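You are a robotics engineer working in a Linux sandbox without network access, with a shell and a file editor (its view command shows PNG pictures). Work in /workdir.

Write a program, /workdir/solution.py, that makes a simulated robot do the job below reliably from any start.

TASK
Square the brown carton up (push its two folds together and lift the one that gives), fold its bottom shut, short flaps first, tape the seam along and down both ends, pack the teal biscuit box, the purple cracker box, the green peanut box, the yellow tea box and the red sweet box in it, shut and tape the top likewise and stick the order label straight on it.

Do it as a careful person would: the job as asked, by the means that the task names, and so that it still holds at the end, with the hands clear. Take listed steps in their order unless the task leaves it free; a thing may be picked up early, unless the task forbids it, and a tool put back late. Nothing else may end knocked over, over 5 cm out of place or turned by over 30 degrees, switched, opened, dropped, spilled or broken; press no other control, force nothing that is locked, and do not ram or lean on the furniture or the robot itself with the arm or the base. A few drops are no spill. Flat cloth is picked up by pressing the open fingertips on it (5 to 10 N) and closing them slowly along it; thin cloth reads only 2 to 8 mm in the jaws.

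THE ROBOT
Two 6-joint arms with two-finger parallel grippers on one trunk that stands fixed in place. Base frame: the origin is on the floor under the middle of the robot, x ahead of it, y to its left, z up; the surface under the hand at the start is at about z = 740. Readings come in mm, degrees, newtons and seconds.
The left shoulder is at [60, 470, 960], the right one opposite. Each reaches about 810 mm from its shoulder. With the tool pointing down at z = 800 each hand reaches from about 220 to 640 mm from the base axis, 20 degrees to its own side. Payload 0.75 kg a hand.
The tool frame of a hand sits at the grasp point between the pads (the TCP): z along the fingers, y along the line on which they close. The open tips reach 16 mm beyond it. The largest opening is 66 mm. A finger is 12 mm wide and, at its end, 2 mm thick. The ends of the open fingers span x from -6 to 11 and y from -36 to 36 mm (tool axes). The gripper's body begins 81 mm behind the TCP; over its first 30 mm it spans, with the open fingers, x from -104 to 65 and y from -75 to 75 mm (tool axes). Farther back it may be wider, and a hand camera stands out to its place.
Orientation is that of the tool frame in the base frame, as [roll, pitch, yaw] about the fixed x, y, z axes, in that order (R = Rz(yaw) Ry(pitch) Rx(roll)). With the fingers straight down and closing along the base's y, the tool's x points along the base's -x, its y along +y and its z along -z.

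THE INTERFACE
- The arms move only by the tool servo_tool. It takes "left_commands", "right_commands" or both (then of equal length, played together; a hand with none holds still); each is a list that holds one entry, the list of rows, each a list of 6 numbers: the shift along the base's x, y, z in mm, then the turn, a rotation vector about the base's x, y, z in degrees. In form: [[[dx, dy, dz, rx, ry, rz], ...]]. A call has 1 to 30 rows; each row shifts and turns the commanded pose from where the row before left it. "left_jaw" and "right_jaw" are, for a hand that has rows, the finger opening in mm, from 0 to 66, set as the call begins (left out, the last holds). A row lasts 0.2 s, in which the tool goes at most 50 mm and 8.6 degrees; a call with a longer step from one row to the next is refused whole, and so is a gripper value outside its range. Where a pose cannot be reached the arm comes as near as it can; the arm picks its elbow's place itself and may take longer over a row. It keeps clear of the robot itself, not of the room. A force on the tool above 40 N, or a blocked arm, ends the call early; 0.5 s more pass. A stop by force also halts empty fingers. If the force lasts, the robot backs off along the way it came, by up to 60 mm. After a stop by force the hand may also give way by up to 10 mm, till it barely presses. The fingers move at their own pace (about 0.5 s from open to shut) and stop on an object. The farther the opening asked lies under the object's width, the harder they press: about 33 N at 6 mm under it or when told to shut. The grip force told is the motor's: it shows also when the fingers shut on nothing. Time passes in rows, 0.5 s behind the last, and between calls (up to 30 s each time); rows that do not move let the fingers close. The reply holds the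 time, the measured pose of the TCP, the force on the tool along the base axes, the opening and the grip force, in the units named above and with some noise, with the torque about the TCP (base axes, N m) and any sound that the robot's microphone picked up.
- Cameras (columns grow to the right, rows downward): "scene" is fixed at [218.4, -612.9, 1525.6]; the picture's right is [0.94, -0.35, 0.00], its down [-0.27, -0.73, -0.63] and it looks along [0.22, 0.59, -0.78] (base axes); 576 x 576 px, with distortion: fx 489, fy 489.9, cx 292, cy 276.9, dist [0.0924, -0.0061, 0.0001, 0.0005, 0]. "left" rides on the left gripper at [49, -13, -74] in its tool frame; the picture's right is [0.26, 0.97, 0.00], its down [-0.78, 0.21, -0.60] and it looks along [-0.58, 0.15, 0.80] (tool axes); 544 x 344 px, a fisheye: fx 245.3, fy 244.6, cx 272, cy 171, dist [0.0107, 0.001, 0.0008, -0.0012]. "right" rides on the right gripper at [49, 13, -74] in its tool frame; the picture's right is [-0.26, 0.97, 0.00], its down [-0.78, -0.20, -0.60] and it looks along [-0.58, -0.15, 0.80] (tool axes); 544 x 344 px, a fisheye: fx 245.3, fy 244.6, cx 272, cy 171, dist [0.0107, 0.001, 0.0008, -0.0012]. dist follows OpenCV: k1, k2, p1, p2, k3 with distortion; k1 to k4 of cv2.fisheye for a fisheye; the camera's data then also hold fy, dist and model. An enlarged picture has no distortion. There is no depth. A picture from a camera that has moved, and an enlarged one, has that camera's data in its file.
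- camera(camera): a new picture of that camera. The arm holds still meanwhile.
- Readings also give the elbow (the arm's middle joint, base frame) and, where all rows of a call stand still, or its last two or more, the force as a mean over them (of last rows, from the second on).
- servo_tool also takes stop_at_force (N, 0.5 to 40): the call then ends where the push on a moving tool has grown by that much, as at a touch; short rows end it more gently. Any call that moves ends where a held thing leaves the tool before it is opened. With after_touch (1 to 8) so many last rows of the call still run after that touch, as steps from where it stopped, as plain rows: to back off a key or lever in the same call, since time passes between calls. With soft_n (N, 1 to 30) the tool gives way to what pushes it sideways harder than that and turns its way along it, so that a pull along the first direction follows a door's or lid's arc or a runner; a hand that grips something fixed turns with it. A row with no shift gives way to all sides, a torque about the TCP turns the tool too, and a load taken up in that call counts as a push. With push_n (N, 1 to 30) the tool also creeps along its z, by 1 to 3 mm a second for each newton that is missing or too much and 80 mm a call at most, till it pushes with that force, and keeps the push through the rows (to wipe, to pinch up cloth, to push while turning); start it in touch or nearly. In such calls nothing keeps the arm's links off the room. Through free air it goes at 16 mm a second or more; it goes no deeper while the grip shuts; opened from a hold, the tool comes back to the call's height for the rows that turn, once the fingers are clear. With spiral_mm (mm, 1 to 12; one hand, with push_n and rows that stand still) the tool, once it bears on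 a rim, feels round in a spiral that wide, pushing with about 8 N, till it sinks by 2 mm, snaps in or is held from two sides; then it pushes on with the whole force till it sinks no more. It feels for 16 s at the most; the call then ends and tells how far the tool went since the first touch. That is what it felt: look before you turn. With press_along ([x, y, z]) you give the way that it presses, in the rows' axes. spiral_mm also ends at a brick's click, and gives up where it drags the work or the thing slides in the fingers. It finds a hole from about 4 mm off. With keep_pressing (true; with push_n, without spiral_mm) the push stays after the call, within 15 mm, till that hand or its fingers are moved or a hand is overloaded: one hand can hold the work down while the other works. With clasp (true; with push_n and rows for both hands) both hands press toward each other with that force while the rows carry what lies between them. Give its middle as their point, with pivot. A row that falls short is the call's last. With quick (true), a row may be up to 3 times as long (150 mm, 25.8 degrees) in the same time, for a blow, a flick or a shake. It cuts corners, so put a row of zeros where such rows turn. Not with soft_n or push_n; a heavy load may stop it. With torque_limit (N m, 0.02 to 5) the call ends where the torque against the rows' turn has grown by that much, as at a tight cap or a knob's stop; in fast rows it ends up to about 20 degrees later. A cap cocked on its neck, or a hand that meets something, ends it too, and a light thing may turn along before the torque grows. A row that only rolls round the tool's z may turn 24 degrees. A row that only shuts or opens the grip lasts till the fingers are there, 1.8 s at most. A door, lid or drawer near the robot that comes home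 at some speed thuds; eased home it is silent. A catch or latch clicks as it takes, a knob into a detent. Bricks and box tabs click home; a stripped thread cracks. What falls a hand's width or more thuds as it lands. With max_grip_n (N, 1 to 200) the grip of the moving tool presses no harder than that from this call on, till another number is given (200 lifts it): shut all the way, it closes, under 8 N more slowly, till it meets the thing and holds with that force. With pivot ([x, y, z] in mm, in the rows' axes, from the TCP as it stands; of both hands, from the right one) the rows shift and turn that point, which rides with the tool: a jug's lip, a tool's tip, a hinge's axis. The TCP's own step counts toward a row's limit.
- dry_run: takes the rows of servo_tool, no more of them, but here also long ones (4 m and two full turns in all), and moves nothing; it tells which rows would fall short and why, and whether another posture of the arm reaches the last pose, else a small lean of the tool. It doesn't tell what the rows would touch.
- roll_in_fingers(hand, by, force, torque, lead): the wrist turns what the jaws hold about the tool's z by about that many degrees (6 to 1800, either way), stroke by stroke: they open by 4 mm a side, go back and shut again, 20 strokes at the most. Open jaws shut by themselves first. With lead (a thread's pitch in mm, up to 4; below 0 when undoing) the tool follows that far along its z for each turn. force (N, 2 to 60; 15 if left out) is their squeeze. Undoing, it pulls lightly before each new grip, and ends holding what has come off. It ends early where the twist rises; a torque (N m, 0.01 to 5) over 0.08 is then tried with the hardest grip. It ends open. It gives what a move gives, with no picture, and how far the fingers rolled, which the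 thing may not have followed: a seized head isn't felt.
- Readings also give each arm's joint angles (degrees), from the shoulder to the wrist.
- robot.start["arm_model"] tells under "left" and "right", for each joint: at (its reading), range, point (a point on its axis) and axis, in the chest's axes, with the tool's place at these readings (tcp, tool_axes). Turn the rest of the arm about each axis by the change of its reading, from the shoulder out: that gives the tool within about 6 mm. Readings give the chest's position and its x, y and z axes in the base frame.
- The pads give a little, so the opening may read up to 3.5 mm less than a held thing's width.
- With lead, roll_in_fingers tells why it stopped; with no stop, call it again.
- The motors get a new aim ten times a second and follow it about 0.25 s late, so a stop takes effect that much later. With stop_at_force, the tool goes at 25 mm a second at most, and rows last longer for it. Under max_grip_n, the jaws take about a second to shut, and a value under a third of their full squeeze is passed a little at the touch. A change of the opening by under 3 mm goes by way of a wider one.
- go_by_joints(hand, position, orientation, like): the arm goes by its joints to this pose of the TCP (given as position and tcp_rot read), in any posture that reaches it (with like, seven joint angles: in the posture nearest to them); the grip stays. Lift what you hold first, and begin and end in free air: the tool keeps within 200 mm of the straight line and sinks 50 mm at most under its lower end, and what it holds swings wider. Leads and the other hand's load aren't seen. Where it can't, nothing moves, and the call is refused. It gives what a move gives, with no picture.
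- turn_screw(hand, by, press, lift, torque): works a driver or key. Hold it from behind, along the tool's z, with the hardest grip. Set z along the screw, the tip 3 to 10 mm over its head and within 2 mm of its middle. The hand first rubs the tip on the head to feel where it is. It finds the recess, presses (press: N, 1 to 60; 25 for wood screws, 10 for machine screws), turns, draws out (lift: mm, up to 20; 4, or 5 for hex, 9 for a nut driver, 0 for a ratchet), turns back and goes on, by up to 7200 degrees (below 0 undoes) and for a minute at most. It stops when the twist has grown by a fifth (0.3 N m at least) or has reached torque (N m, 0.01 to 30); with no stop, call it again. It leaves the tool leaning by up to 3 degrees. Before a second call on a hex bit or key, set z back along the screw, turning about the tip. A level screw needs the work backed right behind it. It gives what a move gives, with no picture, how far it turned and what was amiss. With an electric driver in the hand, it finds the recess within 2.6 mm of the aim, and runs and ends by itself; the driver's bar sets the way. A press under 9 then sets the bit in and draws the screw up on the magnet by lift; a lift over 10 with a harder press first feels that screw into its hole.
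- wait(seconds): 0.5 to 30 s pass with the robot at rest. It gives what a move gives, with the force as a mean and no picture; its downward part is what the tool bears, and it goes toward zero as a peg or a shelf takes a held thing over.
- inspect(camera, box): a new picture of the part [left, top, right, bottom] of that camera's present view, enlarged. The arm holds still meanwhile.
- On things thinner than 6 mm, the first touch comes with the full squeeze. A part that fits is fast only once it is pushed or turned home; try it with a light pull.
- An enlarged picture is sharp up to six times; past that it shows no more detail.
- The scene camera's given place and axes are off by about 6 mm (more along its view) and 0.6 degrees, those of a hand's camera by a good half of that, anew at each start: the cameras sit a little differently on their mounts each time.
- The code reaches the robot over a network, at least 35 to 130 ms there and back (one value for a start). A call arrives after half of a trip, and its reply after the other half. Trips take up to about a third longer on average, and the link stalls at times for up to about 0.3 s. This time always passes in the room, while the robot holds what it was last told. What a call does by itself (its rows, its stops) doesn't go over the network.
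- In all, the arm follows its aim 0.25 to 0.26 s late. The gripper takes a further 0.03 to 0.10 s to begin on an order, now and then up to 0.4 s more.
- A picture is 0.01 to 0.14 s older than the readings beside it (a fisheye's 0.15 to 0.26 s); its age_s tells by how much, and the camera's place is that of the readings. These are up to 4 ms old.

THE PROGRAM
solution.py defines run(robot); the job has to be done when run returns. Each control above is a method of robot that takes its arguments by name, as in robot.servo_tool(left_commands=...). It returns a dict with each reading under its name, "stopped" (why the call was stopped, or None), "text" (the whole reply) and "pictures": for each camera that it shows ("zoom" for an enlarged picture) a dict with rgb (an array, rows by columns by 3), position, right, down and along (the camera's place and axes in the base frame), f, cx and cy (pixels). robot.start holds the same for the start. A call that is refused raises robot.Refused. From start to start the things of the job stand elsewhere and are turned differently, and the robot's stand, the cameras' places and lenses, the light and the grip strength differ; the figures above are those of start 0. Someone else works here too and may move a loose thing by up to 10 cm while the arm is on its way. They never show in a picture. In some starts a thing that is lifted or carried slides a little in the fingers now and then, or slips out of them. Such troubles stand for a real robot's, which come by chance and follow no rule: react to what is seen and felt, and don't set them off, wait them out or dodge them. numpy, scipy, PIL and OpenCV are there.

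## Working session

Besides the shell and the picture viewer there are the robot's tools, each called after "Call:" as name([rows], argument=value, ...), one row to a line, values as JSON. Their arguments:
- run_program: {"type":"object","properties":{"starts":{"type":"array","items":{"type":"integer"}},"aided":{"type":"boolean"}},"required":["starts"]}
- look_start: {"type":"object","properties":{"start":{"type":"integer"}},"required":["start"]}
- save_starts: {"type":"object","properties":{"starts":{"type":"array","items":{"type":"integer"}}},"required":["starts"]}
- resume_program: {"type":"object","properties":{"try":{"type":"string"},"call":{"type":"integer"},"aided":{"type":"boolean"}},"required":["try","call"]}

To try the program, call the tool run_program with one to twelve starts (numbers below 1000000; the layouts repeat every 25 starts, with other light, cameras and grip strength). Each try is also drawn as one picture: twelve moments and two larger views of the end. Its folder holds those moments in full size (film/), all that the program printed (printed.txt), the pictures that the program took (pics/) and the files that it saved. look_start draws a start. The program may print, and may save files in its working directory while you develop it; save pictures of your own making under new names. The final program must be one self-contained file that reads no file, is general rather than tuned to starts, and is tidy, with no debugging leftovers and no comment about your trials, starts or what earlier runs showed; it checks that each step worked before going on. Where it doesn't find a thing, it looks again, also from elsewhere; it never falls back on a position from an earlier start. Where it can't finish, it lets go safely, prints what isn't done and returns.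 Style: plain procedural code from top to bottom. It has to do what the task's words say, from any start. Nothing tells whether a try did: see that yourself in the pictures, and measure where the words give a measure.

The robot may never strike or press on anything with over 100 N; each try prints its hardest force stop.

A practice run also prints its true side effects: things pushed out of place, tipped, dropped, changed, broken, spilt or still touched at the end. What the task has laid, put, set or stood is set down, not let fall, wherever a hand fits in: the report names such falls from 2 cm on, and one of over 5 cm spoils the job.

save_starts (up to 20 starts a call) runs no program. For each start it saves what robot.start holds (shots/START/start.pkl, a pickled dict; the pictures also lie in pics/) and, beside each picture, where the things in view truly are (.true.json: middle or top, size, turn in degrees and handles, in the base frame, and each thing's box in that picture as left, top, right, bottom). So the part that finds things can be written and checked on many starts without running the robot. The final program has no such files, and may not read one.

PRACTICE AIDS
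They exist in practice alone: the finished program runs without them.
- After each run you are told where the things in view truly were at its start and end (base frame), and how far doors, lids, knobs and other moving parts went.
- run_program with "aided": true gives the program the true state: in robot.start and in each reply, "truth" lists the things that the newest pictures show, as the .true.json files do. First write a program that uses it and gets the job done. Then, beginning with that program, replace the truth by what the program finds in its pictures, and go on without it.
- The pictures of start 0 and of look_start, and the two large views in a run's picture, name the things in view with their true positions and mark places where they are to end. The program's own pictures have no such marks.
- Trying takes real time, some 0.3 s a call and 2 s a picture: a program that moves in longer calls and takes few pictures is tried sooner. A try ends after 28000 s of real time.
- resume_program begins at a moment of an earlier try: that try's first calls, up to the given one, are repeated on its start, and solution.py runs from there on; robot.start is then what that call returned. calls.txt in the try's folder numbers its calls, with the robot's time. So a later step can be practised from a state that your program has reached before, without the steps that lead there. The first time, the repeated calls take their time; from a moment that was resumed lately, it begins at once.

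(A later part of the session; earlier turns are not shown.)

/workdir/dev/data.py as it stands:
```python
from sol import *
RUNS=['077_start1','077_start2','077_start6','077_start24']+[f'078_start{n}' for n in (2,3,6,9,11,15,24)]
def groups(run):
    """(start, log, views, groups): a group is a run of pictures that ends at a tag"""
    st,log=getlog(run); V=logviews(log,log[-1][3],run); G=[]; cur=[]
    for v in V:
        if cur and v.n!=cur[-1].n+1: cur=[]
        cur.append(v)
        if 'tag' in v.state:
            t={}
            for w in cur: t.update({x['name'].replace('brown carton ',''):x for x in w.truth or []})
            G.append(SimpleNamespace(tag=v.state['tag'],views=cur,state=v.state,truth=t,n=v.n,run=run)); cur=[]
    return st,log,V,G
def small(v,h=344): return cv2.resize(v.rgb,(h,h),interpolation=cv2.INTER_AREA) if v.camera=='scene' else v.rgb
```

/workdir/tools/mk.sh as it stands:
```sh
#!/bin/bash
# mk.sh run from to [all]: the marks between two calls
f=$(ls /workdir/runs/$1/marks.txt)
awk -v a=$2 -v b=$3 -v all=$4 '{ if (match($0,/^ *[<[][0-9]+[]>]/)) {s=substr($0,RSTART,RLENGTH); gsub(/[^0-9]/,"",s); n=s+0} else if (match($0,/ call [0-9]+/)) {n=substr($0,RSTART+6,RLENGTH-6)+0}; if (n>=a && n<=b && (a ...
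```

```bash
cd /workdir && cat src/35_find.py
```

```text
# ---------------------------------------------------------------- finding the things

NEARBY, ANYWHERE, TABLE_MIDDLE = (112, 112), (240, 600), vec(500, -130)
RIVAL_HANDICAP, TAPE_CONTRAST = 5, 0.16


def grid(xs, ys, z=0.0):
    return np.array(list(itertools.product(xs, ys, [z])), float)


def box_model(name, size):
    body = [block(np.eye(4), size)]
    skin = np.vstack([surface([block(np.eye(4), size - 8 * (np.arange(3) != k))], 11) for k in range(3)])
    skin = skin[(np.abs(skin) > size / 2 - 1).any(1) & (skin[:, 2] > 1 - size[2] / 2)]
    return model_of(body, outline(body, 5), (name, (0.75, -0.25), skin), ("card", (-0.4, 0.05), skin))


def label_model(on_feeder=True):
    paper = [block(np.eye(4), (*LABEL, 0.2))]
    white = ("white", (0.4, -0.3), grid(np.linspace(-52, 52, 9), np.linspace(-34, 34, 6), 0.1))
    dark = ("dark", (0.5, -0.5), np.vstack([grid(np.linspace(-15, 75, 9), (-47, 47)), grid((66, 76), np.linspace(-36, 36, 6))]))
    return model_of(paper, outline(paper, 6), *[white, dark][:1 + on_feeder])


def gun_model():
    top, handle = ROLL + UP * 23, GUN[4]
    edges = np.vstack([ring(top, 54, 48), ring(top, 38, 48), outline([handle], 8)])
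    red = np.vstack([ring(top, 31, 16)[:, 0], ring(top, 20, 8)[:, 0], grid(np.linspace(-145, -42, 12), (-22, -13), 15)])
    return model_of([handle, *(block(b.pose, (100, 41, 48)) for b in GUN[:4])], edges, ("red", (1, -0.5), red))


def carton_model(carton):
    """The outlines of its sheets of card, without a lying carton's creases and a shut carton's seam, which hardly show."""
    blocks = carton_blocks(changed(carton, pose=np.eye(4)))
    edges = np.vstack([rectangle(b.pose @ pose((b.half[0], 0, 0), ry(90)), b.half[[2, 1]], 9) for b in blocks])
    u, v, _ = np.abs(edges[:, 0].T)
    if carton.legs is None:
        faint = np.isclose(u, HEIGHT / 2 - 4)
    else:
        faint = (v < 6) & (u < HALF_LONG - 6) & is_shut(carton)
    return model_of(blocks, edges[~faint], ("card", (0.03, -0.3), surface(blocks, 45)))


def best_of(fits):
    return max(fits, key=lambda found: found.score)


def spot_box(name, sights, guess, span, doubt):
    """In doubt, the box may also have tipped on to its long side or its end. Glare may take the colour out of it."""
    fits = []
    for size in BOXES[name][[[0, 1, 2], [0, 2, 1], [2, 1, 0]]] if doubt else [S.sizes[name]]:
        found = fit(sights, box_model(name, size), on_table(*guess[:2, 3], turn_of(guess), size[2] / 2), (*span, 90))
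        fits.append(changed(found, size=size, score=found.score * (1 if (size == S.sizes[name]).all() else 0.77)))
    best = best_of(fits)
    (edges, _), (colour, _), _ = best.parts
    if seen := best.score > 15 and edges > 0.33 and (colour > 0.18 or edges > 0.55 and not moved(S.place[name], best.pose)):
        S.sizes[name] = best.size
        note_place(name, best.pose)
    return seen


def moved(before, after, limit=14):
    return norm(difference(before, after) / (limit, limit, 4, 1, 1, limit / 2)) > 1


def flaps_stand_out(sights, carton):
    """Whether the edges that rise above the carton's top show well. The edges of tape look much like those of gaping flaps."""
    model = carton_model(carton)
    edges = model.parts[0][2]
    raised = model_of(model.blocks, edges[edges[:, 0, 2] > carton.legs + HEIGHT + 12])
    return appraise(sights, raised, carton.pose)[0][0] > 0.37


def likeliest_carton(sights, guess, span, rivals, trust):
    """The carton is where and as it was noted, unless another place or one of the rival states fits clearly better."""
    def fitted(carton, span=None, handicap=RIVAL_HANDICAP):
        model = carton_model(carton)
        found = fit(sights, model, fit(sights, model, carton.pose, (*span, 30)).pose if span else carton.pose, (10, 10, 2), 5)
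        return changed(found, carton=changed(carton, pose=found.pose), score=found.score - handicap)

    near, far = (fitted(changed(S.carton, pose=guess), within, 0) for within in (None, span))
    stays = trust * near.score > far.score and norm((near.pose - far.pose)[:3, 3]) > 25
    best = noted = near if stays else best_of([near, far])
    for other in rivals:
        if other.legs is None or other.legs != best.carton.legs or other.flaps == S.carton.flaps:
            best = best_of([best, fitted(changed(other, pose=shifted(other.pose, (guess - S.carton.pose)[:3, 3])), span)])
        elif (found := fitted(changed(other, pose=best.pose))).score > best.score:
            best = found if not is_shut(S.carton) or flaps_stand_out(sights, found.carton) else best
    for change in (8, 4, 2) if best is not noted and best.carton.legs is None else ():
        best = best_of([best] + [fitted(changed(best.carton, angle=a)) for a in best.carton.angle + vec(-change, change) if a >= 7])
    return best


def spot(name, views, span=NEARBY, doubt=False, trust=1.5):
    """Notes where the views show the thing, if they do so within this span of its last place. Tells whether they do.

    In doubt, the carton may also be in one of the rival states. The boxes and the carton lie to the left of the gun.
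    """
    sights, guess = sights_of(views, name), S.place[name]
    if span == ANYWHERE:
        y, across = (TABLE_MIDDLE[1], span[1]) if name in ("label", "gun") else (S.middle + 100, 340)
        guess, span = pose((TABLE_MIDDLE[0], y, guess[2, 3]), guess[:3, :3]), (span[0], across)
    if name in BOXES:
        return spot_box(name, sights, guess, span, doubt)
    if name == "carton":
        found = likeliest_carton(sights, guess, span, S.rivals * doubt, trust)
        if seen := found.score > 10 and found.parts[0][0] > 0.26 and found.parts[1][0] > 0.7:
            note_carton(found.carton)
            S.rivals = [] if doubt else S.rivals
        return seen
    found = fit(sights, gun_model() if name == "gun" else label_model(), guess, (*span, 40))
    if seen := found.score > 12 and found.parts[0][0] > 0.42 and found.parts[1][0] > 0.3:
        note_place(name, found.pose)
    return seen


def middle_of(name):
    return np.mean([b.pose[:3, 3] for b in carton_blocks(S.carton)], 0) if name == "carton" else S.place[name][:3, 3]


def views_near(name):
    """New pictures of the thing. A camera right at the carton's wall sees too little of it."""
    views = views_of(middle_of(name), {"carton": 560, "gun": 480}.get(name, 330))
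    return [view for view in views if name != "carton" or distances(view.pose[None, :3, 3], stacked(carton_blocks(S.carton))).min() > 70]


def top_of(name):
    middle = middle_of(name)
    return vec(*middle[:2], surface(S.room.get(name, []))[:, 2].max(initial=middle[2]))


def find(name):
    """Finds the thing near its last place or else, with a hand's camera, anywhere on the table.

    If the carton is not as expected, the idle arms get out of the way and it is looked at from above as well.
    """
    expected, rivals = S.carton, S.rivals
    places = [top_of(name)] + [vec(480, S.middle + y, TABLE) for y in (0, 220, -220)]
    seen = spot(name, views_near(name), NEARBY, True)
    if name == "carton" and not (seen and alike(S.carton, expected)):
        S.rivals = rivals
        fall_back_on(expected)
        park(*idle_arms())
        seen = spot(name, views_near(name) + peer(top_of(name), UP), NEARBY, True)
    more_views = (peer(at, UP) + [look("scene")] for at in places)
    if not (seen or any(spot(name, views, span, True) for views in more_views for span in (NEARBY, ANYWHERE))):
        raise Trouble(f"{title(name)} was not found")
    S.mislaid.discard(name)


def fall_back_on(expected):
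    """Till a better look, the carton is as expected, but the arms also keep clear of where it seemed to be."""
    blocks = S.room["carton"]
    note_carton(expected)
    S.room["carton"] += blocks
    S.mislaid.add("carton")


def alike(carton, other):
    same_state = vars(changed(carton, pose=None)) == vars(changed(other, pose=None))
    return same_state and norm(difference(carton.pose, other.pose) / (28, 28, 4, 1, 1, 9)) < 1


def title(name):
    return f"the {name} box" if name in BOXES else f"the {name}"


def look_again(name, limit=14):
    """Someone may have moved the thing while the hand was on its way. Returns the small correction that its pose needs.

    If a clear look has since shown that it had not moved the last time, the arms are only in the cameras' way.
    """
    expected, carton, views = S.place[name], S.carton, views_near(name)
    confirmed = name in S.doubted and not moved(S.doubted.pop(name), expected)
    if spot(name, views, trust=3):
        if not moved(expected, S.place[name], limit):
            return S.place[name] @ inverse(expected)
    elif all(in_sight(sight, surface(S.room[name])).mean() < 0.4 for sight in sights_of(views, name)):
        return np.eye(4)
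    if confirmed:
        note_carton(carton) if name == "carton" else note_place(name, expected)
        return np.eye(4)
    S.doubted[name] = expected
    S.mislaid.add(name)
    if name == "carton":
        fall_back_on(carton)
    raise Trouble(f"{title(name)} is not where it was")


def close_in(arm, name, options, jaw, what=None, least=3):
    """Like approach, with the options corrected by a new look at the thing from there."""
    first = approach(arm, options, jaw, what or title(name), [name], least)
    correction = look_again(name, 36)
    options = [changed(o, way=list(correction @ o.way), cost=o.cost + 6 * (o.way is not first.way)) for o in options]
    return approach(arm, options, jaw, what or title(name), [name], least - 4)


def surface_heights(points):
    """The true heights of those of the calibration's points that lie on the table or on top of a thing; 0 for the others."""
    heights = np.where((points[:, 0] < 680) & (points[:, 1] > S.place["gun"][1, 3] - 50), TABLE, 0)
    for b in [S.room[name][0] for name in (*BOXES, "label")] + [S.room["label"][1], *S.room["carton"]]:
        inside = (np.abs(apply(inverse(b.pose), points)[:, :2]) < b.half[:2]).all(1)
        heights[inside] = np.maximum(heights[inside], b.pose[2, 3] + b.half[2])
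    return heights * (np.abs(points[:, 2] - heights) < 9)


def find_everything():
    """Calibrates the arms and the cameras on pictures of the table, and finds the things in these pictures."""
    S.place = {name: on_table(*TABLE_MIDDLE, 0, height - TABLE) for name, height in (("label", LABEL_HEIGHT), ("gun", GUN_HEIGHT))}
    S.place.update({name: on_table(*TABLE_MIDDLE, 0) for name in BOXES})
    eye = vec(*S.robot.start["pictures"]["scene"]["position"])
    choose_parking(eye, TABLE_MIDDLE[1])
    both(*S.parking.values())
    S.scene = look("scene")
    balance_colours([S.scene], TABLE_MIDDLE[1])
    S.middle = S.place["label"][1, 3] + 145 if spot("label", [S.scene], ANYWHERE) else TABLE_MIDDLE[1]
    choose_parking(eye, S.middle)
    views = survey(S.middle)
    bundle = calibrate(views)
    balance_colours(views, S.middle)
    missing = [name for name in S.place if not spot(name, views, ANYWHERE)]
    S.carton = lying(on_table(420, S.middle, 0), 2)
    S.place["carton"] = S.carton.pose
    if not spot("carton", [S.scene], trust=1):
        missing.append("carton")
    if not missing:
        adjust(views, bundle, surface_heights(bundle.points))
    for name in S.place:
        if name in missing or not spot(name, views, (28, 28)):
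            find(name)
    note_neighbours()
    S.leftmost = max(surface(S.room[name])[:, 1].max() for name in BOXES) - 20  # the table may end just beyond the boxes


def colour_area(view, kind, T, half):
    """How many square millimetres of a level rectangle show this colour."""
    points = apply(T, grid(*(np.arange(-h, h, 4) for h in half)))
    pixels = project(view, points)
    return 16 * (sample(picture_map(view, kind, 1), pixels) * sample(view.free, pixels, cv2.INTER_NEAREST)).sum()


def tape_shows(view, face, start, end):
    """How strongly a band of the tape's width stands out on a face (x along the seam, z outwards); None if it is not in sight."""
    across = np.arange(-60, 61, 3)
    points = apply(face, grid(np.linspace(start, end, 6), across))
    if unit((view.pose - face)[:3, 3]) @ face[:3, 2] < 0.2 or in_sight(sights_of([view], "carton")[0], points).mean() < 0.9:
        return None
    logs = np.median(np.log(sample(view.rgb, project(view, points)) + 20.0).reshape(6, -1, 3), 0)
    logs = 2.5 * logs - 1.5 * logs.mean(1, keepdims=True)

    def step_at(v):
        return logs[(across > v + 3) & (across < v + 16)].mean(0) - logs[(across < v - 3) & (across > v - 16)].mean(0)

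    return max(np.sqrt(max(0, -step_at(v - 24) @ step_at(v + 24))) for v in range(-15, 16, 3))
```

```bash
cd /workdir && cat src/33_match.py src/90_run.py
```

```text
# ---------------------------------------------------------------- matching a model of a thing to pictures

WOOD = vec(170, 138, 99)
HUES = {"teal": (183, 24, 0.10), "green": (120, 50, 0.07), "yellow": (48, 12, 0.20), "purple": (334, 25, 0.08),
        "red": (5, 15, 0.18), "tape": (29, 12, 0.48), "card": (31, 12, 0.16)}  # hue, its tolerance, least saturation
BUDGET, BEAM = 250000, 6


def balance_colours(views, middle):
    """Each camera's gains are to give the table the colour of its wood."""
    table = np.array(list(itertools.product(range(280, 640, 15), middle + np.arange(-300, 301, 15), [TABLE])))
    colours = {view.camera: [] for view in views}
    for view in views:
        pixels = project(view, table)
        colours[view.camera].extend(sample(view.rgb, pixels)[sample(view.free, pixels, cv2.INTER_NEAREST) > 0])
    S.gains = {camera: WOOD / np.median(seen, 0) for camera, seen in colours.items()}


def picture_map(view, kind, shrink):
    """For the picture, shrunk by this factor: its edges' structure tensor, or how much each pixel has of a colour."""
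    def ramp(values, low, high):
        return np.clip((values - low) / (high - low), 0, 1)

    def shrunk(image):
        return cv2.GaussianBlur(cv2.resize(image, None, fx=1 / shrink, fy=1 / shrink, interpolation=cv2.INTER_AREA), (0, 0), 0.8)

    if (kind, shrink) in view.maps:
        return view.maps[kind, shrink]
    rgb = np.float32(view.rgb * S.gains[view.camera])
    if kind == "edges":
        logs = np.log(shrunk(rgb) + 25)
        logs = 2.5 * logs - 1.5 * logs.mean(2, keepdims=True)
        gx, gy = (cv2.Sobel(logs, cv2.CV_32F, *axis, scale=1 / 8) for axis in ((1, 0), (0, 1)))
        image = np.dstack([(gx * gx).mean(2), (gx * gy).mean(2), (gy * gy).mean(2)])
        if shrink > 1:
            image = 0.4 * image + 0.5 * shrink * shrunk(picture_map(view, kind, 1))
    else:
        hue, saturation, value = cv2.split(cv2.cvtColor(cv2.GaussianBlur(rgb, (0, 0), 0.8), cv2.COLOR_RGB2HSV))
        saturation *= value / (value + 25)
        if kind in HUES:
            middle, tolerance, least = HUES[kind]
            image = shrunk(ramp(np.abs(wrap(hue - middle)), tolerance, 0.6 * tolerance) * ramp(saturation, least, least + 0.08))
        else:
            image = shrunk(ramp(saturation, 0.28, 0.18) * (ramp(value, 120, 170) if kind == "white" else ramp(value, 135, 95)))
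    view.maps[kind, shrink] = image
    return image


def line(a, b, step=7):
    """Marks on an edge: pairs of points a millimetre apart."""
    count = math.ceil(norm(b - a) / step)
    points = a + (b - a) * ((np.arange(count) + 0.5) / count)[:, None]
    return np.stack([points, points + unit(b - a)], 1)


def outline(blocks, step=7):
    corners = np.array(list(itertools.product((-1, 1), repeat=3)))
    return np.vstack([line(*apply(b.pose, np.array([p, q]) * b.half), step) for b in blocks
                      for p, q in itertools.combinations(corners, 2) if (p != q).sum() == 1 and norm((p - q) * b.half) > 9])


def rectangle(T, half, step):
    corners = apply(T, [(x * half[0], y * half[1], 0) for x, y in ((1, 1), (-1, 1), (-1, -1), (1, -1), (1, 1))])
    return np.vstack([line(a, b, step) for a, b in itertools.pairwise(corners)])


def ring(middle, radius, count=36):
    return np.array([[middle + rz(a + da)[:, 0] * radius for da in (0, 57 / radius)] for a in np.arange(count) * 360 / count])


def model_of(blocks, edges, *patches):
    """What a thing looks like. A patch is a colour, what a point is worth with that colour and without it, and the points."""
    parts = [("edges", (0.75, -0.25), edges)] + [(kind, worth, points[:, None]) for kind, worth, points in patches]
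    return SimpleNamespace(blocks=blocks, parts=parts)


def depth_map(view, blocks):
    """How far a quarter-size picture sees before the fingers, an arm or one of the blocks gets in the way."""
    if "depth" not in view.maps:
        free = view.free[2::4, 2::4]
        directions = local_rays(view, np.dstack(np.meshgrid(*(np.arange(n) * 4 + 1.5 for n in free.shape[::-1]))))
        view.maps["depth"] = directions, free * first_hit(np.zeros(3), directions, placed(inverse(view.pose), view.arms))
    directions, depth = view.maps["depth"]
    return np.float32(np.minimum(depth, first_hit(np.zeros(3), directions, placed(inverse(view.pose), blocks))))


def sights_of(views, name):
    """The views, each with how far it sees among the things other than this one."""
    others = [b for thing, blocks in S.room.items() if thing not in (name, "table", "bench", "poster", "neighbours") for b in blocks]
    others += [b for arm in ARMS if S.load[arm].name != name for b in placed(where(arm), S.load[arm].blocks)]
    return [SimpleNamespace(view=view, depth=depth_map(view, others) + 5) for view in views]


def in_sight(sight, points):
    depth = sample(sight.depth, project(sight.view, points) / 4 - 0.375, cv2.INTER_NEAREST)
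    return depth > norm(points - sight.view.pose[:3, 3])


def evidence(sight, model, poses, blur, every=1, first=0):
    """For each part of the model, in each of the poses: how well each of its marks shows, and whether it is in sight."""
    view, found = sight.view, []
    eyes = np.einsum("ni,nij->nj", view.pose[:3, 3] - poses[:, :3, 3], poses[:, :3, :3])[:, None]
    shrink = 2 ** int(np.clip(round(math.log2(blur * view.focal[0] / np.median(norm(eyes)) / 2)), 0, 3))
    for kind, _, marks in model.parts:
        marks = marks[97 * first % min(every, len(marks))::every]
        pixels = project(view, marks.reshape(-1, 3) @ poses[:, :3, :3].transpose(0, 2, 1) + poses[:, None, :3, 3])
        pixels, distance = pixels.reshape(len(poses), *marks.shape[:2], 2), norm(marks[:, 0] - eyes)
        at = pixels[:, :, 0] + 0.5
        clear = (sample(sight.depth, at / 4 - 0.5, cv2.INTER_NEAREST) > distance) & ~hidden(eyes, marks[:, 0], model.blocks, 2)
        shows = sample(picture_map(view, kind, shrink), at / shrink - 0.5)
        if kind == "edges":
            (c, s), (xx, xy, yy) = np.moveaxis(pixels[:, :, 1] - pixels[:, :, 0], -1, 0), np.moveaxis(shows, -1, 0)
            along = np.abs(xx * c * c + 2 * xy * c * s + yy * s * s) / (c * c + s * s + 1e-9)
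            across = np.maximum(np.sqrt(np.abs(xx + yy - along)) - 2 * np.sqrt(along), 0)
            shows = across / (across + 0.025)
        found.append((shows, clear))
    return found


def scores(sights, model, poses, blur):
    """The more poses there are, the fewer of the marks are used."""
    every = math.ceil(len(sights) * min(len(poses) * sum(len(marks) for *_, marks in model.parts) / BUDGET, 25))
    return every * np.concatenate([
        sum(((without + (worth - without) * shows) * clear).sum(1) for k, sight in enumerate(sights)
            for (_, (worth, without), _), (shows, clear) in zip(model.parts, evidence(sight, model, some, blur, every, k)))
        for some in np.array_split(poses, math.ceil(len(poses) / 4000))])


def appraise(sights, model, T):
    """For each part of the model in this pose: how well it shows on average, and how many times over it is in sight."""
    parts = zip(*(evidence(sight, model, T[None], 2) for sight in sights))
    return [vec(np.sum(shows * clear) / max(np.sum(clear), 1), np.sum(clear) / clear.shape[-1])
            for shows, clear in (map(np.array, zip(*part)) for part in parts)]


def fit(sights, model, guess, span, step=14, plane=None):
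    """The model's best pose within span (x, y, turn) of the guess. It moves in this plane of its own frame, or else level."""
    plane = pose(R=guess[:3, :3].T) if plane is None else plane

    def poses(moves):
        T, c, s = np.tile(np.eye(4), (len(moves), 1, 1)), np.cos(np.radians(moves[:, 2])), np.sin(np.radians(moves[:, 2]))
        T[:, :2, 3], T[:, 0, 0], T[:, 0, 1], T[:, 1, 0], T[:, 1, 1] = moves[:, :2], c, -s, s, c
        return guess @ plane @ T @ inverse(plane)

    def merits(moves, blur):
        return scores(sights, model, poses(moves), blur) - np.minimum(norm(moves[:, :2]) / 10, 8)

    steps = step * vec(1, 1, 57 / norm(model.parts[0][2][:, 0, :2]).max())
    moves = np.array(list(itertools.product(*(np.arange(-n, n + 1) for n in np.round(span / steps))))) * steps
    while len(moves) > 600:
        moves = moves[np.argsort(-merits(moves, step))[:len(moves) // 4]]
    for level in itertools.count():
        merit = merits(moves, steps[0])
        best = moves[np.argsort(-merit)[:max(2, 3 * BEAM >> level)]]
        if steps[0] < 1:
            return SimpleNamespace(pose=poses(best)[0], score=merit.max(), parts=appraise(sights, model, poses(best)[0]))
        steps /= 2
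        nearby = np.array(list(itertools.product((-1, 0, 1), repeat=3)))
        moves = np.unique(np.round(best[:, None] / steps + nearby).reshape(-1, 3), axis=0) * steps


# ---------------------------------------------------------------- the job

def recover(arms=ARMS):
    """After a mishap the hands get clear, put back what they carry and park; then what has gone astray is looked for."""
    for arm in arms:
        name = S.load[arm].name
        if name in (*BOXES, "gun") and opening(arm) < 12:
            below = where(arm) @ inverse(S.held)
            S.load[arm] = EMPTY
            note_place(name, on_table(*below[:2, 3], turn_of(below), S.place[name][2, 3] - TABLE))
            S.mislaid.add(name)
        if not parked(arm):
            back_off(arm)
    for arm in arms:
        name = S.load[arm].name
        if name == "gun":
            put_gun_back()
        elif name in BOXES:
            put_box(arm, name, [from_above(S.place[name] @ S.held)])
    park(*arms)
    for arm in arms:
        by_joints(arm, S.command[arm], S.q[arm])
    for name in sorted(S.mislaid):
        if name in BOXES and distances(middle_of(name)[None], stacked(S.room["carton"])).min() < 60 and S.carton.legs == 0:
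            if lies_in_carton(name, peer(middle_of("carton"), UP)):
                S.packed.append(name)
                S.mislaid.remove(name)
                del S.room[name]
                continue
        find(name)


def attempt(step, tries, arms=ARMS):
    """If no way is found, the things may not be where they were noted; they are looked for once more."""
    stuck = 0
    for k in range(1, tries + 1):
        try:
            if k > 1:
                recover(arms)
            return step()
        except Trouble as trouble:
            if isinstance(trouble, Stuck):
                stuck += 1
                S.mislaid |= S.room.keys() & {*BOXES, "carton"}
            if k == tries or stuck == 3:
                raise
            print(f"Trying again: {trouble}.")


def erect():
    for _ in range(8):
        park(*ARMS)
        find("carton")
        if S.carton.legs:
            return
        if S.carton.angle > 72:
            stand_up(standing_place(S.carton))
        elif S.carton.angle > 15 or (better := squaring_place(S.carton)) is S.carton:
            square_up()
        elif better:
            drag_tube(better.pose)
        else:
            clear_left_fold()
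    raise Trouble("the carton does not stand yet")


def fold_flaps():
    """Folds the short flaps, then the long ones, which the left hand goes on holding."""
    find("carton")
    if min(S.carton.flaps[:2]) < 80:
        make_room_for(closing_tasks, CLOSING_TURNS)
    for side in (RIGHT_END, LEFT_END) * 2:
        if S.carton.flaps[side] < 80:
            fold_short_flap(side)
            find("carton")
    if min(S.carton.flaps[:2]) == 0:
        raise Trouble("a short flap stands open")
    make_room_for(taping_tasks, CLOSING_TURNS)
    if not is_shut(S.carton):
        fold_long_flap(NEAR)
        find("carton")
        if S.carton.flaps[NEAR] == 0:
            note_carton(with_flaps(S.carton, {RIGHT_END: 70, LEFT_END: 70}))
            raise Trouble("the short flaps are in the way of the long ones")
        fold_long_flap(FAR)
    hold_flaps()
    find("carton")
    if not is_shut(S.carton):
        raise Trouble("a long flap stands open")
    S.rivals = [with_flaps(S.carton, {NEAR: SPRUNG_BACK, FAR: SPRUNG_BACK})]


def seal():
    """Shuts the flaps and tapes them. Tells where tape is missing afterwards."""
    attempt(fold_flaps, 6)
    attempt(fetch_gun, 4, ["right"])
    tape_seam()
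    put_gun_back()
    park(*ARMS)
    find("carton")
    if not is_shut(S.carton):
        raise Trouble("the tape does not hold the flaps")
    return bare_places()


def close_and_tape():
    if attempt(seal, 4):
        S.doubts += [f"no tape was seen on the {place}" for place in attempt(seal, 2)]


def turn_upright():
    find("carton")
    if S.carton.legs:
        try:
            place = packing_place(S.carton)
        except Trouble:
            shove_for(turning_tasks, (90, 110))
            place = packing_place(S.carton)
        turn_over(place)
    if S.carton.legs:
        raise Trouble("the carton is still bottom up")


def pack():
    for _ in range(30):
        if len(S.packed) == len(BOXES):
            return park(*ARMS)
        if step := next_move(packers_of(S.carton)):
            step()
        else:
            shove_for(reaching_tasks, SQUARE_TURNS + (118, 136), packing_goes_on, True)
    raise Stuck("the hands cannot get at the remaining boxes")


def fetch_label():
    find("carton")
    make_room_for(labelling_tasks, SQUARE_TURNS + (110, 120))
    peel_label()


def stick_label():
    if S.load["right"].name:
        lay_label()
    smooth_label()
    park(*ARMS)


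def label():
    attempt(fetch_label, 4)
    attempt(stick_label, 3)
    find("carton")
    if not label_is_straight():
        S.doubts.append("the label was not seen straight on the carton")


def run(robot):
    steps = [("finding the things", lambda: attempt(find_everything, 2)), ("squaring the carton up", lambda: attempt(erect, 12)),
             ("shutting and taping its bottom", close_and_tape), ("turning it over", lambda: attempt(turn_upright, 3)),
             ("packing the boxes", lambda: attempt(pack, 14)), ("shutting and taping its top", close_and_tape), ("labelling it", label)]
    take_over(robot)
    try:
        while steps:
            steps[0][1]()
            del steps[0]
    except Trouble as trouble:
        print(f"Stopped: {trouble}. Not done: {', '.join(what for what, _ in steps)}.")
        S.mislaid.clear()
        with contextlib.suppress(Trouble):
            recover()
    for doubt in S.doubts:
        print(f"Not confirmed: {doubt}.")
```

```bash
cd /workdir && tools/mk.sh 083_start172 560 640 all | cut -c1-230 | head -120
```

```text
  <572> carton sr ok [70, 70, -3, -18] 0.38/0.9 0.98/0.6 [356. -91.] h139 legs 0 [90, 90, 90, 90] moved -9,10,-1 err -18,18,-1.6 TRUE h141 legs 0 [91, 0, 90, 0] 0.8s
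     tape scene [356. -91. 855.] 1.39
     tape scene [356. -91. 855.] 1.39
     tape scene [356. -91. 855.] 1.39
     tape scene [356. -91. 855.] 1.39
     tape scene [292. -36. 855.] 1.3
     tape scene [292. -36. 855.] 1.3
     tape scene [356. -91. 855.] 1.41
     tape scene [356. -91. 855.] 1.41
     tape scene [ 420. -147.  855.] None
== peer [] call 573 t 990 cpu 85
     tape scene [ 420. -147.  855.] None
     tape right [ 420. -147.  855.] 0.27
  <578> carton s NO [-26, 15, -31] 0.30/0.6 1.00/0.4 [356. -91.] h139 legs 0 [90, 90, 90, 90] moved 0,0,0 err -18,18,-1.6 TRUE h141 legs 0 [91, 0, 90, 0] 0.5s
== peer [] call 579 t 1000 cpu 86
  <583> carton sr NO [-54, 31, -3] 0.34/0.8 0.91/0.5 [356. -91.] h139 legs 0 [90, 90, 90, 90] moved 0,0,0 err -18,18,-1.6 TRUE h141 legs 0 [91, 0, 90, 0] 0.7s
== peer [] call 583 t 1009 cpu 87
  <588> carton rs NO [-43, 25, -1] 0.33/0.8 0.91/0.5 [356. -91.] h139 legs 0 [90, 90, 90, 90] moved 0,0,0 err -18,17,-1.4 TRUE h141 legs 0 [91, 92, 90, 90] 0.7s
  <588> carton rs NO [-99, 26, 0] 0.33/0.8 0.91/0.5 [356. -91.] h139 legs 0 [90, 90, 90, 90] moved 0,0,0 err -18,17,-1.4 TRUE h141 legs 0 [91, 92, 90, 90] 0.9s
== peer [] call 588 t 1018 cpu 89
  <593> carton ls NO [-29, 4, 1] 0.27/0.8 0.95/0.5 [356. -91.] h139 legs 0 [90, 90, 90, 90] moved 0,0,0 err -18,17,-1.4 TRUE h141 legs 0 [91, 92, 90, 90] 0.6s
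  <593> carton ls NO [-66, 4, 1] 0.27/0.8 0.95/0.5 [356. -91.] h139 legs 0 [90, 90, 90, 90] moved 0,0,0 err -18,17,-1.4 TRUE h141 legs 0 [91, 92, 90, 90] 0.9s
== peer [] call 593 t 1033 cpu 91
  <598> carton ls NO [-8, 18, -22] 0.30/0.7 1.00/0.4 [356. -91.] h139 legs 0 [90, 90, 90, 90] moved 0,0,0 err -18,17,-1.4 TRUE h141 legs 0 [91, 92, 90, 90] 0.7s
  <598> carton ls NO [-74, 16, -14] 0.30/0.7 0.99/0.4 [356. -91.] h139 legs 0 [90, 90, 90, 90] moved 0,0,0 err -18,17,-1.4 TRUE h141 legs 0 [91, 92, 90, 90] 0.8s
== peer [] call 598 t 1044 cpu 93
  <603> carton rs NO [-21, 15, -30] 0.33/0.5 0.95/0.3 [356. -91.] h139 legs 0 [90, 90, 90, 90] moved 0,0,0 err -18,17,-1.4 TRUE h141 legs 0 [91, 92, 90, 90] 0.7s
  <603> carton rs NO [-65, -2, 27] 0.44/0.6 0.31/0.4 [356. -91.] h139 legs 0 [90, 90, 90, 90] moved 0,0,0 err -18,17,-1.4 TRUE h141 legs 0 [91, 92, 90, 90] 0.9s
Trying again: the carton was not found.
== recover [] call 603 t 1054 cpu 95
  <606> carton s NO [-26, 18, -12] 0.31/0.7 1.00/0.4 [356. -91.] h139 legs 0 [90, 90, 90, 90] moved 0,0,0 err -18,17,-1.4 TRUE h141 legs 0 [91, 92, 90, 90] 0.6s
== peer [] call 607 t 1057 cpu 95
  <611> carton sr NO [-53, 32, -4] 0.35/0.8 0.92/0.5 [356. -91.] h139 legs 0 [90, 90, 90, 90] moved 0,0,0 err -18,17,-1.4 TRUE h141 legs 0 [91, 92, 90, 90] 0.7s
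== peer [] call 611 t 1066 cpu 97
  <616> carton rs NO [-44, 25, -2] 0.33/0.8 0.92/0.5 [356. -91.] h139 legs 0 [90, 90, 90, 90] moved 0,0,0 err -18,17,-1.4 TRUE h141 legs 0 [91, 92, 90, 90] 0.7s
  <616> carton rs NO [-101, 25, -2] 0.33/0.8 0.93/0.5 [356. -91.] h139 legs 0 [90, 90, 90, 90] moved 0,0,0 err -18,17,-1.4 TRUE h141 legs 0 [91, 92, 90, 90] 0.8s
== peer [] call 616 t 1076 cpu 98
  <621> carton ls NO [-28, 5, 3] 0.28/0.8 0.95/0.5 [356. -91.] h139 legs 0 [90, 90, 90, 90] moved 0,0,0 err -18,17,-1.4 TRUE h141 legs 0 [91, 92, 90, 90] 0.7s
  <621> carton ls NO [-66, 5, 3] 0.27/0.8 0.95/0.5 [356. -91.] h139 legs 0 [90, 90, 90, 90] moved 0,0,0 err -18,17,-1.4 TRUE h141 legs 0 [91, 92, 90, 90] 0.8s
== peer [] call 621 t 1091 cpu 100
  <626> carton ls NO [-8, 16, -29] 0.29/0.7 1.00/0.4 [356. -91.] h139 legs 0 [90, 90, 90, 90] moved 0,0,0 err -18,17,-1.4 TRUE h141 legs 0 [91, 92, 90, 90] 0.7s
  <626> carton ls NO [-74, 15, 6] 0.30/0.7 0.99/0.4 [356. -91.] h139 legs 0 [90, 90, 90, 90] moved 0,0,0 err -18,17,-1.4 TRUE h141 legs 0 [91, 92, 90, 90] 0.9s
== peer [] call 626 t 1102 cpu 102
  <631> carton rs NO [-21, 12, -17] 0.29/0.7 1.00/0.4 [356. -91.] h139 legs 0 [90, 90, 90, 90] moved 0,0,0 err -18,17,-1.4 TRUE h141 legs 0 [91, 92, 90, 90] 0.8s
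  <631> carton rs NO [-67, -1, 27] 0.44/0.6 0.31/0.4 [356. -91.] h139 legs 0 [90, 90, 90, 90] moved 0,0,0 err -18,17,-1.4 TRUE h141 legs 0 [91, 92, 90, 90] 0.9s
Trying again: the carton was not found.
== recover [] call 631 t 1112 cpu 104
  <634> carton s NO [-26, 19, -13] 0.31/0.7 1.00/0.4 [356. -91.] h139 legs 0 [90, 90, 90, 90] moved 0,0,0 err -18,17,-1.4 TRUE h141 legs 0 [91, 92, 90, 90] 0.5s
== peer [] call 635 t 1115 cpu 105
  <639> carton sr NO [-53, 31, -3] 0.34/0.8 0.91/0.5 [356. -91.] h139 legs 0 [90, 90, 90, 90] moved 0,0,0 err -18,17,-1.4 TRUE h141 legs 0 [91, 92, 90, 90] 0.7s
== peer [] call 639 t 1124 cpu 106
```

```bash
cd /workdir && cat dev/b1.py dev/stubs.py | head -220
```

```text
from data import *
B1=[f'079_start{n}' for n in (100,101,102,103,106,108,109,111,118,119,123)]
def loadb(run,first=None):
    st,log=getlog(run); files=sorted((f for f in glob.glob(f'/workdir/runs/{run}/pics/*.png') if '/000_' not in f),key=lambda f:int(f.split('/')[-1].split('_')[0]))
    idx={}; k=0
    for n,e in enumerate(log):
        if e[0] in('camera','inspect'): idx[n]=files[k]; k+=1
    return SimpleNamespace(run=run,st=st,log=log,idx=idx,tags=[n+1 for n,e in enumerate(log) if 'tag' in e[3]])
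def setS(state): vars(S).update({k:(dict(v) if isinstance(v,dict) else list(v) if isinstance(v,list) else v) for k,v in state.items()})
def at(R,n):
    """state after call n (1-based); the pictures that end there; truth"""
    V=[];m=n-1;t={}
    while m>=0 and R.log[m][0] in('camera','inspect','wait'):
        name,kw,r,st=R.log[m]
        if m<n-1 and 'tag' in st: break
        if name!='wait':
            setS(st); key=kw['camera'] if name=='camera' else 'zoom'; pic=dict(r['pictures'][key]); pic['rgb']=np.array(Image.open(R.idx[m]).convert('RGB'))
            V.insert(0,as_view(kw['camera'],pic))
            for x in r.get('truth') or []: t.setdefault(x['name'].replace('brown carton ',''),x)
        m-=1
    setS(R.log[n-1][3]); TRUTH.clear(); TRUTH.update(t)
    return V
def around(view,im,point,mm,size=300):
    c=project(view,point); h=max(12,mm/2*view.focal[0]/norm(point-view.pose[:3,3]))
    M=np.array([[size/2/h,0,size/2-c[0]*size/2/h],[0,size/2/h,size/2-c[1]*size/2/h]])
    return cv2.warpAffine(im,M,(size,size),flags=cv2.INTER_CUBIC),M
def label_im(im,text):
    im=im.copy(); cv2.putText(im,text,(3,14),0,.5,(255,255,0),1); return im


# ======== dev helpers
def felt(arm): return np.array(S.reading[arm + "_contact_force"], float)
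def mark(tag):
    if MOCK[0]: return
    show(tag, [a for a in ARMS if not parked(a)], S.carton.pose if 'carton' in vars(S) else np.eye(4))
    if MARK: MARK[0](tag)
MARK = []
def true_carton():
    K = carton_truth()
    if abs(K[2, 0]) < 0.7 or any(abs(v['now'] - 90) > 35 for k, v in TRUTH.items() if k == 'back wall'): return true_tube()
    W = work(K); legs = LEGS if K[2, 0] < 0 else 0; end = 'bottom' if legs else 'top'; c = standing(W, legs)
    for k, v in TRUTH.items():
        if end + ' flap' in k:
            p = apply(inverse(W), v['pivot']); c.flaps[(LEFT_END if p[0] > 0 else RIGHT_END) if abs(p[0]) > abs(p[1]) else (NEAR if p[1] > 0 else FAR)] = round(v['now'])
    return c
def true_place(name):
    t = next((v for k, v in TRUTH.items() if (k.startswith(name) and k.endswith('box')) or (name in ('gun', 'label') and k.endswith(name))), None)
    return t and pose(t['centre'], rz(t['yaw'] + 90 * (name == 'label')))
def bshow():
    if MOCK[0] or not TRUTH: return
    W = S.carton.pose
    print('   boxes', ' '.join(f"{k.split()[0]} {apply(inverse(W), v['centre']).round().astype(int)} y{wrap(v['yaw'] - turn_of(W) - 90, 180):.0f} t{v['tilt']}" for k, v in TRUTH.items() if k.endswith('box') and norm(apply(inverse(W), v['centre'])[:2]) < 130))
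def mock_width(arm):
    p = apply(goal(arm), [(0, 0, 6), FINGERTIP])
    if S.load[arm].name in (*BOXES, 'gun'): return opening(arm)
    for name, blocks in S.room.items():
        if (name in BOXES or name == 'gun') and distances(p, stacked(blocks)).min() < -3: return 22 if name == 'gun' else BOXES[name][1] - 2
    return 0
def why(arm, options, jaw, ignore=(), load=EMPTY, n=6):
    other = ARMS[arm == 'left']; room = {**S.room, other: arm_blocks(other, S.q[other], opening(other))}; out = []
    for k, o in enumerate(options):
        best = None
        for q in solutions(arm, o.way[0]):
            path = follow(arm, q, o.way)
            if path and (best is None or ease(path) > ease(best)): best = path
        if best is None:
            out.append((-99, f'{k}: no path; reachable ' + ''.join('y' if solutions(arm, T) else 'n' for T in o.way))); continue
        P = np.array(best); c = {name: min(clearance(arm, q, stacked(b), jaw, load) for q in best) for name, b in room.items() if name not in ignore}
        out.append((min(ease(best), 8) + min(8, *c.values()), f"{k}: ease {ease(best):.0f} q {P.min(0).round().astype(int)}..{P.max(0).round().astype(int)} " + ' '.join(f'{a} {b:.0f}' for a, b in c.items() if b < 16)))
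    for e, t in sorted(out, key=lambda x: -x[0])[:n]: print('   ', t)
_approach = approach
def approach(arm, options, jaw, what, ignore=(), least=3):
    try: return _approach(arm, options, jaw, what, ignore, least)
    except Trouble as e:
        if 'cannot get at' in str(e): why(arm, options, jaw, ignore, S.load[arm])
        raise
def true_tube():
    walls = {k: v for k, v in TRUTH.items() if k.endswith('wall')}
    k, b = next(iter(walls.items())); ax = vec(*b['axis']); yaw = heading(ax if ax[0] > 0 else -ax)
    angle = 180 - b['now'] if k == 'back wall' else b['now']
    if 'brown carton' in TRUTH: return lying(on_table(*TRUTH['brown carton']['centre'][:2], TRUTH['brown carton']['yaw'] + 90), angle)
    y = {'back wall': -150 * cos(angle), 'left wall': 110 - 75 * cos(angle) + 1.75 * sin(angle), 'right wall': -110 - 75 * cos(angle) - 1.75 * sin(angle)}[k]
    return lying(on_table(*b['centre'][:2], yaw) @ pose((0, -y, 0)), angle)
def layout_room(n):
    d = pickle.load(open('/workdir/dev/layouts.pkl', 'rb'))[n % 25]
    S.room, S.place, S.sizes, S.packed, S.rivals, S.mislaid, S.home, S.doubts = furniture(), {}, dict(BOXES), [], [], set(), {}, []
    for k, T in d['boxes'].items(): note_place(k, T)
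    note_place('label', d['L']); note_place('gun', d['G']); note_neighbours(); note_carton(lying(d['F'], 2))
    S.leftmost = max(surface(S.room[k])[:, 1].max() for k in BOXES) - 20; S.doubted = {}; S.middle = d['L'][1, 3] + 145
    return d
def idle(n):
    S.offset, S.mount, S.trim, S.slack = ({arm: np.zeros(6) for arm in ARMS} for _ in range(4)); S.scene_error = np.zeros(6); S.random = np.random.default_rng(0)
    S.load = dict.fromkeys(ARMS, EMPTY); S.q = {a: PARK.copy() for a in ARMS}; S.parking = dict(S.q); S.reading = {a + '_gripper_width': 66 for a in ARMS}
    return layout_room(n)
```

```bash
cd /workdir && cat exp/full.py | head -120; tools/mk.sh 083_start172 520 575 all | cut -c1-230 | head -70
```

```text
import traceback, time, os
IS_MOCK = os.getcwd() == '/tmp'
OUT = open(f'/tmp/mm{sys.argv[1]}' if IS_MOCK else 'marks.txt', 'w')
CAP = 1500
_print = print
def print(*a, **k):
    _print(*a, **k, file=OUT, flush=True)
    if str(a[0]).startswith(('Trying', 'Stopped', 'Not conf')): _print(f'[{len(LOG)} t{S.reading["time_s"]:.0f} {STAGE[0]}]', *a)
class Cap(Exception): pass
_call2 = call
def call(name, **kw):
    r = _call2(name, **kw)
    if (r.get('time_s', 0) > CAP or time.process_time() > 600) and not CAPPED: CAPPED.append(1); raise Cap()
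    return r
CAPPED = []
def tagged(tag):
    if not MOCK[0]: LOG[-1][3]['tag'] = tag
def state(c): return f"{c.pose[:2, 3].round()} h{turn_of(c.pose):.0f} " + (f'angle {c.angle:.0f}' if c.legs is None else f'legs {c.legs} {[round(a) for a in c.flaps]}')
if IS_MOCK:
    def find_everything():
        layout_room(int(sys.argv[1])); S.scene = look('scene'); choose_parking(S.scene.pose[:3, 3], S.middle); both(*S.parking.values())
    def spot(name, views, span=NEARBY, doubt=False, trust=1.5):
        if name == 'carton': S.rivals = []
        return span != (14, 14)
    def sights_of(*a): return []
    def views_of(point, size): S.robot.t += 1.2; return []
    def measure_gun(): S.robot.t += 1.2
    def bare_places(): return []
    def lies_in_carton(name, views): return True
    def label_is_straight(): return True
    def touch_down(t): return dict.fromkeys(t, 0)
    FD = [400]
    def finger_distance():
        FD[0] -= 3
        return FD[0]
else:
    _spot, _fit, _measure_gun, _tape_shows, _colour_area, _calibrate = spot, fit, measure_gun, tape_shows, colour_area, calibrate
    FITS = []
    def fit(*a, **k):
        r = _fit(*a, **k); FITS.append(r); return r
    def calibrate(views):
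        b = _calibrate(views); print('inliers', np.bincount(b.view[b.errors < 1.2])); return b
    def spot(name, views, span=NEARBY, doubt=False, trust=1.5):
        FITS.clear(); t0 = time.process_time(); before = S.place[name]; r = _spot(name, views, span, doubt, trust); tagged(name); b = max(FITS, key=lambda f: (f.pose is S.place[name], f.score))
        o = f"  <{len(LOG)}> {name} {''.join(v.camera[0] for v in views[:4])} {'ok' if r else 'NO'} {[round(f.score) for f in FITS]} {' '.join(f'{p[0]:.2f}/{p[1]:.1f}' for p in b.parts)} "
        o += state(S.carton) if name == 'carton' else f"{S.place[name][:2, 3].round()} h{turn_of(S.place[name]):.0f}" + ((' END' if on_end(name) else ' SIDE') if name in BOXES and S.sizes[name][2] != BOXES[name][2] else '')
        d = difference(before, S.place[name]); o += f' moved {d[0]:.0f},{d[1]:.0f},{d[5]:.0f}'
        try:
            c = true_carton() if name == 'carton' else None; T = c.pose if c else true_place(name); d = difference(T, S.place[name])
            o += f' err {d[0]:.0f},{d[1]:.0f},{wrap(d[5], 180):.1f}' + (' TRUE' + state(c).split(']', 1)[1] if c else '')
        except Exception: pass
        print(o, f'{time.process_time() - t0:.1f}s'); return r
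    def measure_gun():
        try: _measure_gun()
        finally: tagged('held gun'); b = FITS[-1]; print(f'  <{len(LOG)}> held gun', round(b.score), b.parts, S.held[:3, 3], 'beta', round(heading((-S.held[2, 2], S.held[0, 2]))))
    def tape_shows(view, face, start, end):
        r = _tape_shows(view, face, start, end); print('     tape', view.camera, face[:3, 3].round(), r and round(r, 2)); return r
    def colour_area(view, kind, T, half):
        r = _colour_area(view, kind, T, half); print('     area', view.camera, kind, round(r)); return r
    _lis = label_is_straight
    def label_is_straight():
        r = _lis(); b = FITS[-1]; print('label', r, b.score, b.parts, apply(inverse(S.carton.pose), b.pose[:3, 3]), round(turn_of(b.pose) - turn_of(S.carton.pose), 1)); return r
def logged(name):
    f = globals()[name]
    def g(*a, **k):
        print(f'== {name} {[x for x in a if isinstance(x, (str, int))]} call {len(LOG)} t {S.reading["time_s"]:.0f} cpu {time.process_time():.0f}')
        STAGE[0] = name
        r = f(*a, **k)
        if name == 'pull_box': print('   -> pulled to', S.place[a[1]][:2, 3], round(turn_of(S.place[a[1]])))
        if name.endswith('place'): print('   ->', r[:2, 3], round(turn_of(r)))
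        return r
    globals()[name] = g
STAGE = ['']
for name in ('square_up clear_left_fold drag_tube stand_up best_place fold_short_flap fold_long_flap hold_flaps fetch_gun tape_seam put_gun_back turn_over slide_carton '
             'pack_box pick_box put_box pull_box peel_label lay_label smooth_label recover peer').split(): logged(name)
def guarded(f, *a):
    try: f(*a); _print('end', S.reading['time_s'], 'cpu', round(time.process_time()), 'in', STAGE[0])
    except Exception as e:
        traceback.print_exc(file=OUT); _print('FAILED in', STAGE[0], 'call', len(LOG), 't', S.reading['time_s'], repr(e))
    if not MOCK[0]: close_up(middle_of('carton'), 480)
_run = run
def run(robot):
    if not MOCK[0]: note(robot.start)
    guarded(_run, robot)
[525] touch |L [ 67   3 119] e[0 4 4] r1 F[ 1  0 27] w62 |R [-143  -20  238] e[ 7 -2  0] r2 F[-16 -12  -4] w26
[526] first end |L [ 67   3 119] e[0 4 4] r1 F[ 1  0 28] w62 |R [-136  -22  275] e[14 -5 -3] r4 F[-10  -3 -11] w27
  <532> held gun 81 [array([0.6, 1. ]), array([1. , 0.3])] [-53.9 -17.5 -12.6] beta 48
[536] landed |L [ 67   3 119] e[0 4 4] r1 F[ 2  0 26] w62 |R [-109  -18  306] e[ 1  4 -3] r1 F[0 1 3] w22 >>heard: snap, rip
[537] first half |L [ 67   3 119] e[0 3 4] r1 F[ 2 -1 28] w62 |R [-70 -19 306] e[-2  2 -3] r1 F[ -3 -11   3] w22 >>heard: rip
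[542] steady |L [ 47 -65 120] e[-1 -2  5] r1 F[ 0 -1 28] w0 |R [-70 -19 306] e[-2  3 -3] r1 F[-2 -7  3] w22
[543] second half |L [ 47 -65 120] e[-2 -2  5] r1 F[ 0  0 30] w0 |R [ 49 -21 306] e[-4  1 -3] r1 F[-3  7  1] w22 >>heard: rip, rip, rip
  <548> held gun 64 [array([0.7, 0.6]), array([1. , 0.3])] [-55.7 -17.9 -10.7] beta 45
[554] touch |L [ 47 -64 120] e[-2 -2  5] r1 F[ 0 -1 29] w0 |R [204 -25 229] e[-13  -5  -4] r3 F[ 20 -12  -7] w24 >>heard: rip
[555] last end |L [ 47 -64 120] e[-2 -2  5] r1 F[-1  0 28] w0 |R [202 -25 195] e[-15  -5  -3] r3 F[ 5  5 -1] w25 >>heard: rip, snap, rip
[556] cut |L [ 47 -64 120] e[-2 -2  5] r1 F[ 1  0 29] w0 |R [148 -24 247] e[-12  -4   1] r2 F[14 -9 -6] w25 >>heard: snap
[558] away |L [ 47 -64 120] e[-2 -2  5] r1 F[ 0  1 29] w0 |R [  3 -22 375] e[-3 -2  6] r1 F[  2 -14   0] w22
== put_gun_back [] call 559 t 964 cpu 84
  <572> carton sr ok [70, 70, -3, -18] 0.38/0.9 0.98/0.6 [356. -91.] h139 legs 0 [90, 90, 90, 90] moved -9,10,-1 err -18,18,-1.6 TRUE h141 legs 0 [91, 0, 90, 0] 0.8s
     tape scene [356. -91. 855.] 1.39
     tape scene [356. -91. 855.] 1.39
     tape scene [356. -91. 855.] 1.39
     tape scene [356. -91. 855.] 1.39
     tape scene [292. -36. 855.] 1.3
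     tape scene [292. -36. 855.] 1.3
     tape scene [356. -91. 855.] 1.41
     tape scene [356. -91. 855.] 1.41
     tape scene [ 420. -147.  855.] None
== peer [] call 573 t 990 cpu 85
     tape scene [ 420. -147.  855.] None
     tape right [ 420. -147.  855.] 0.27
```

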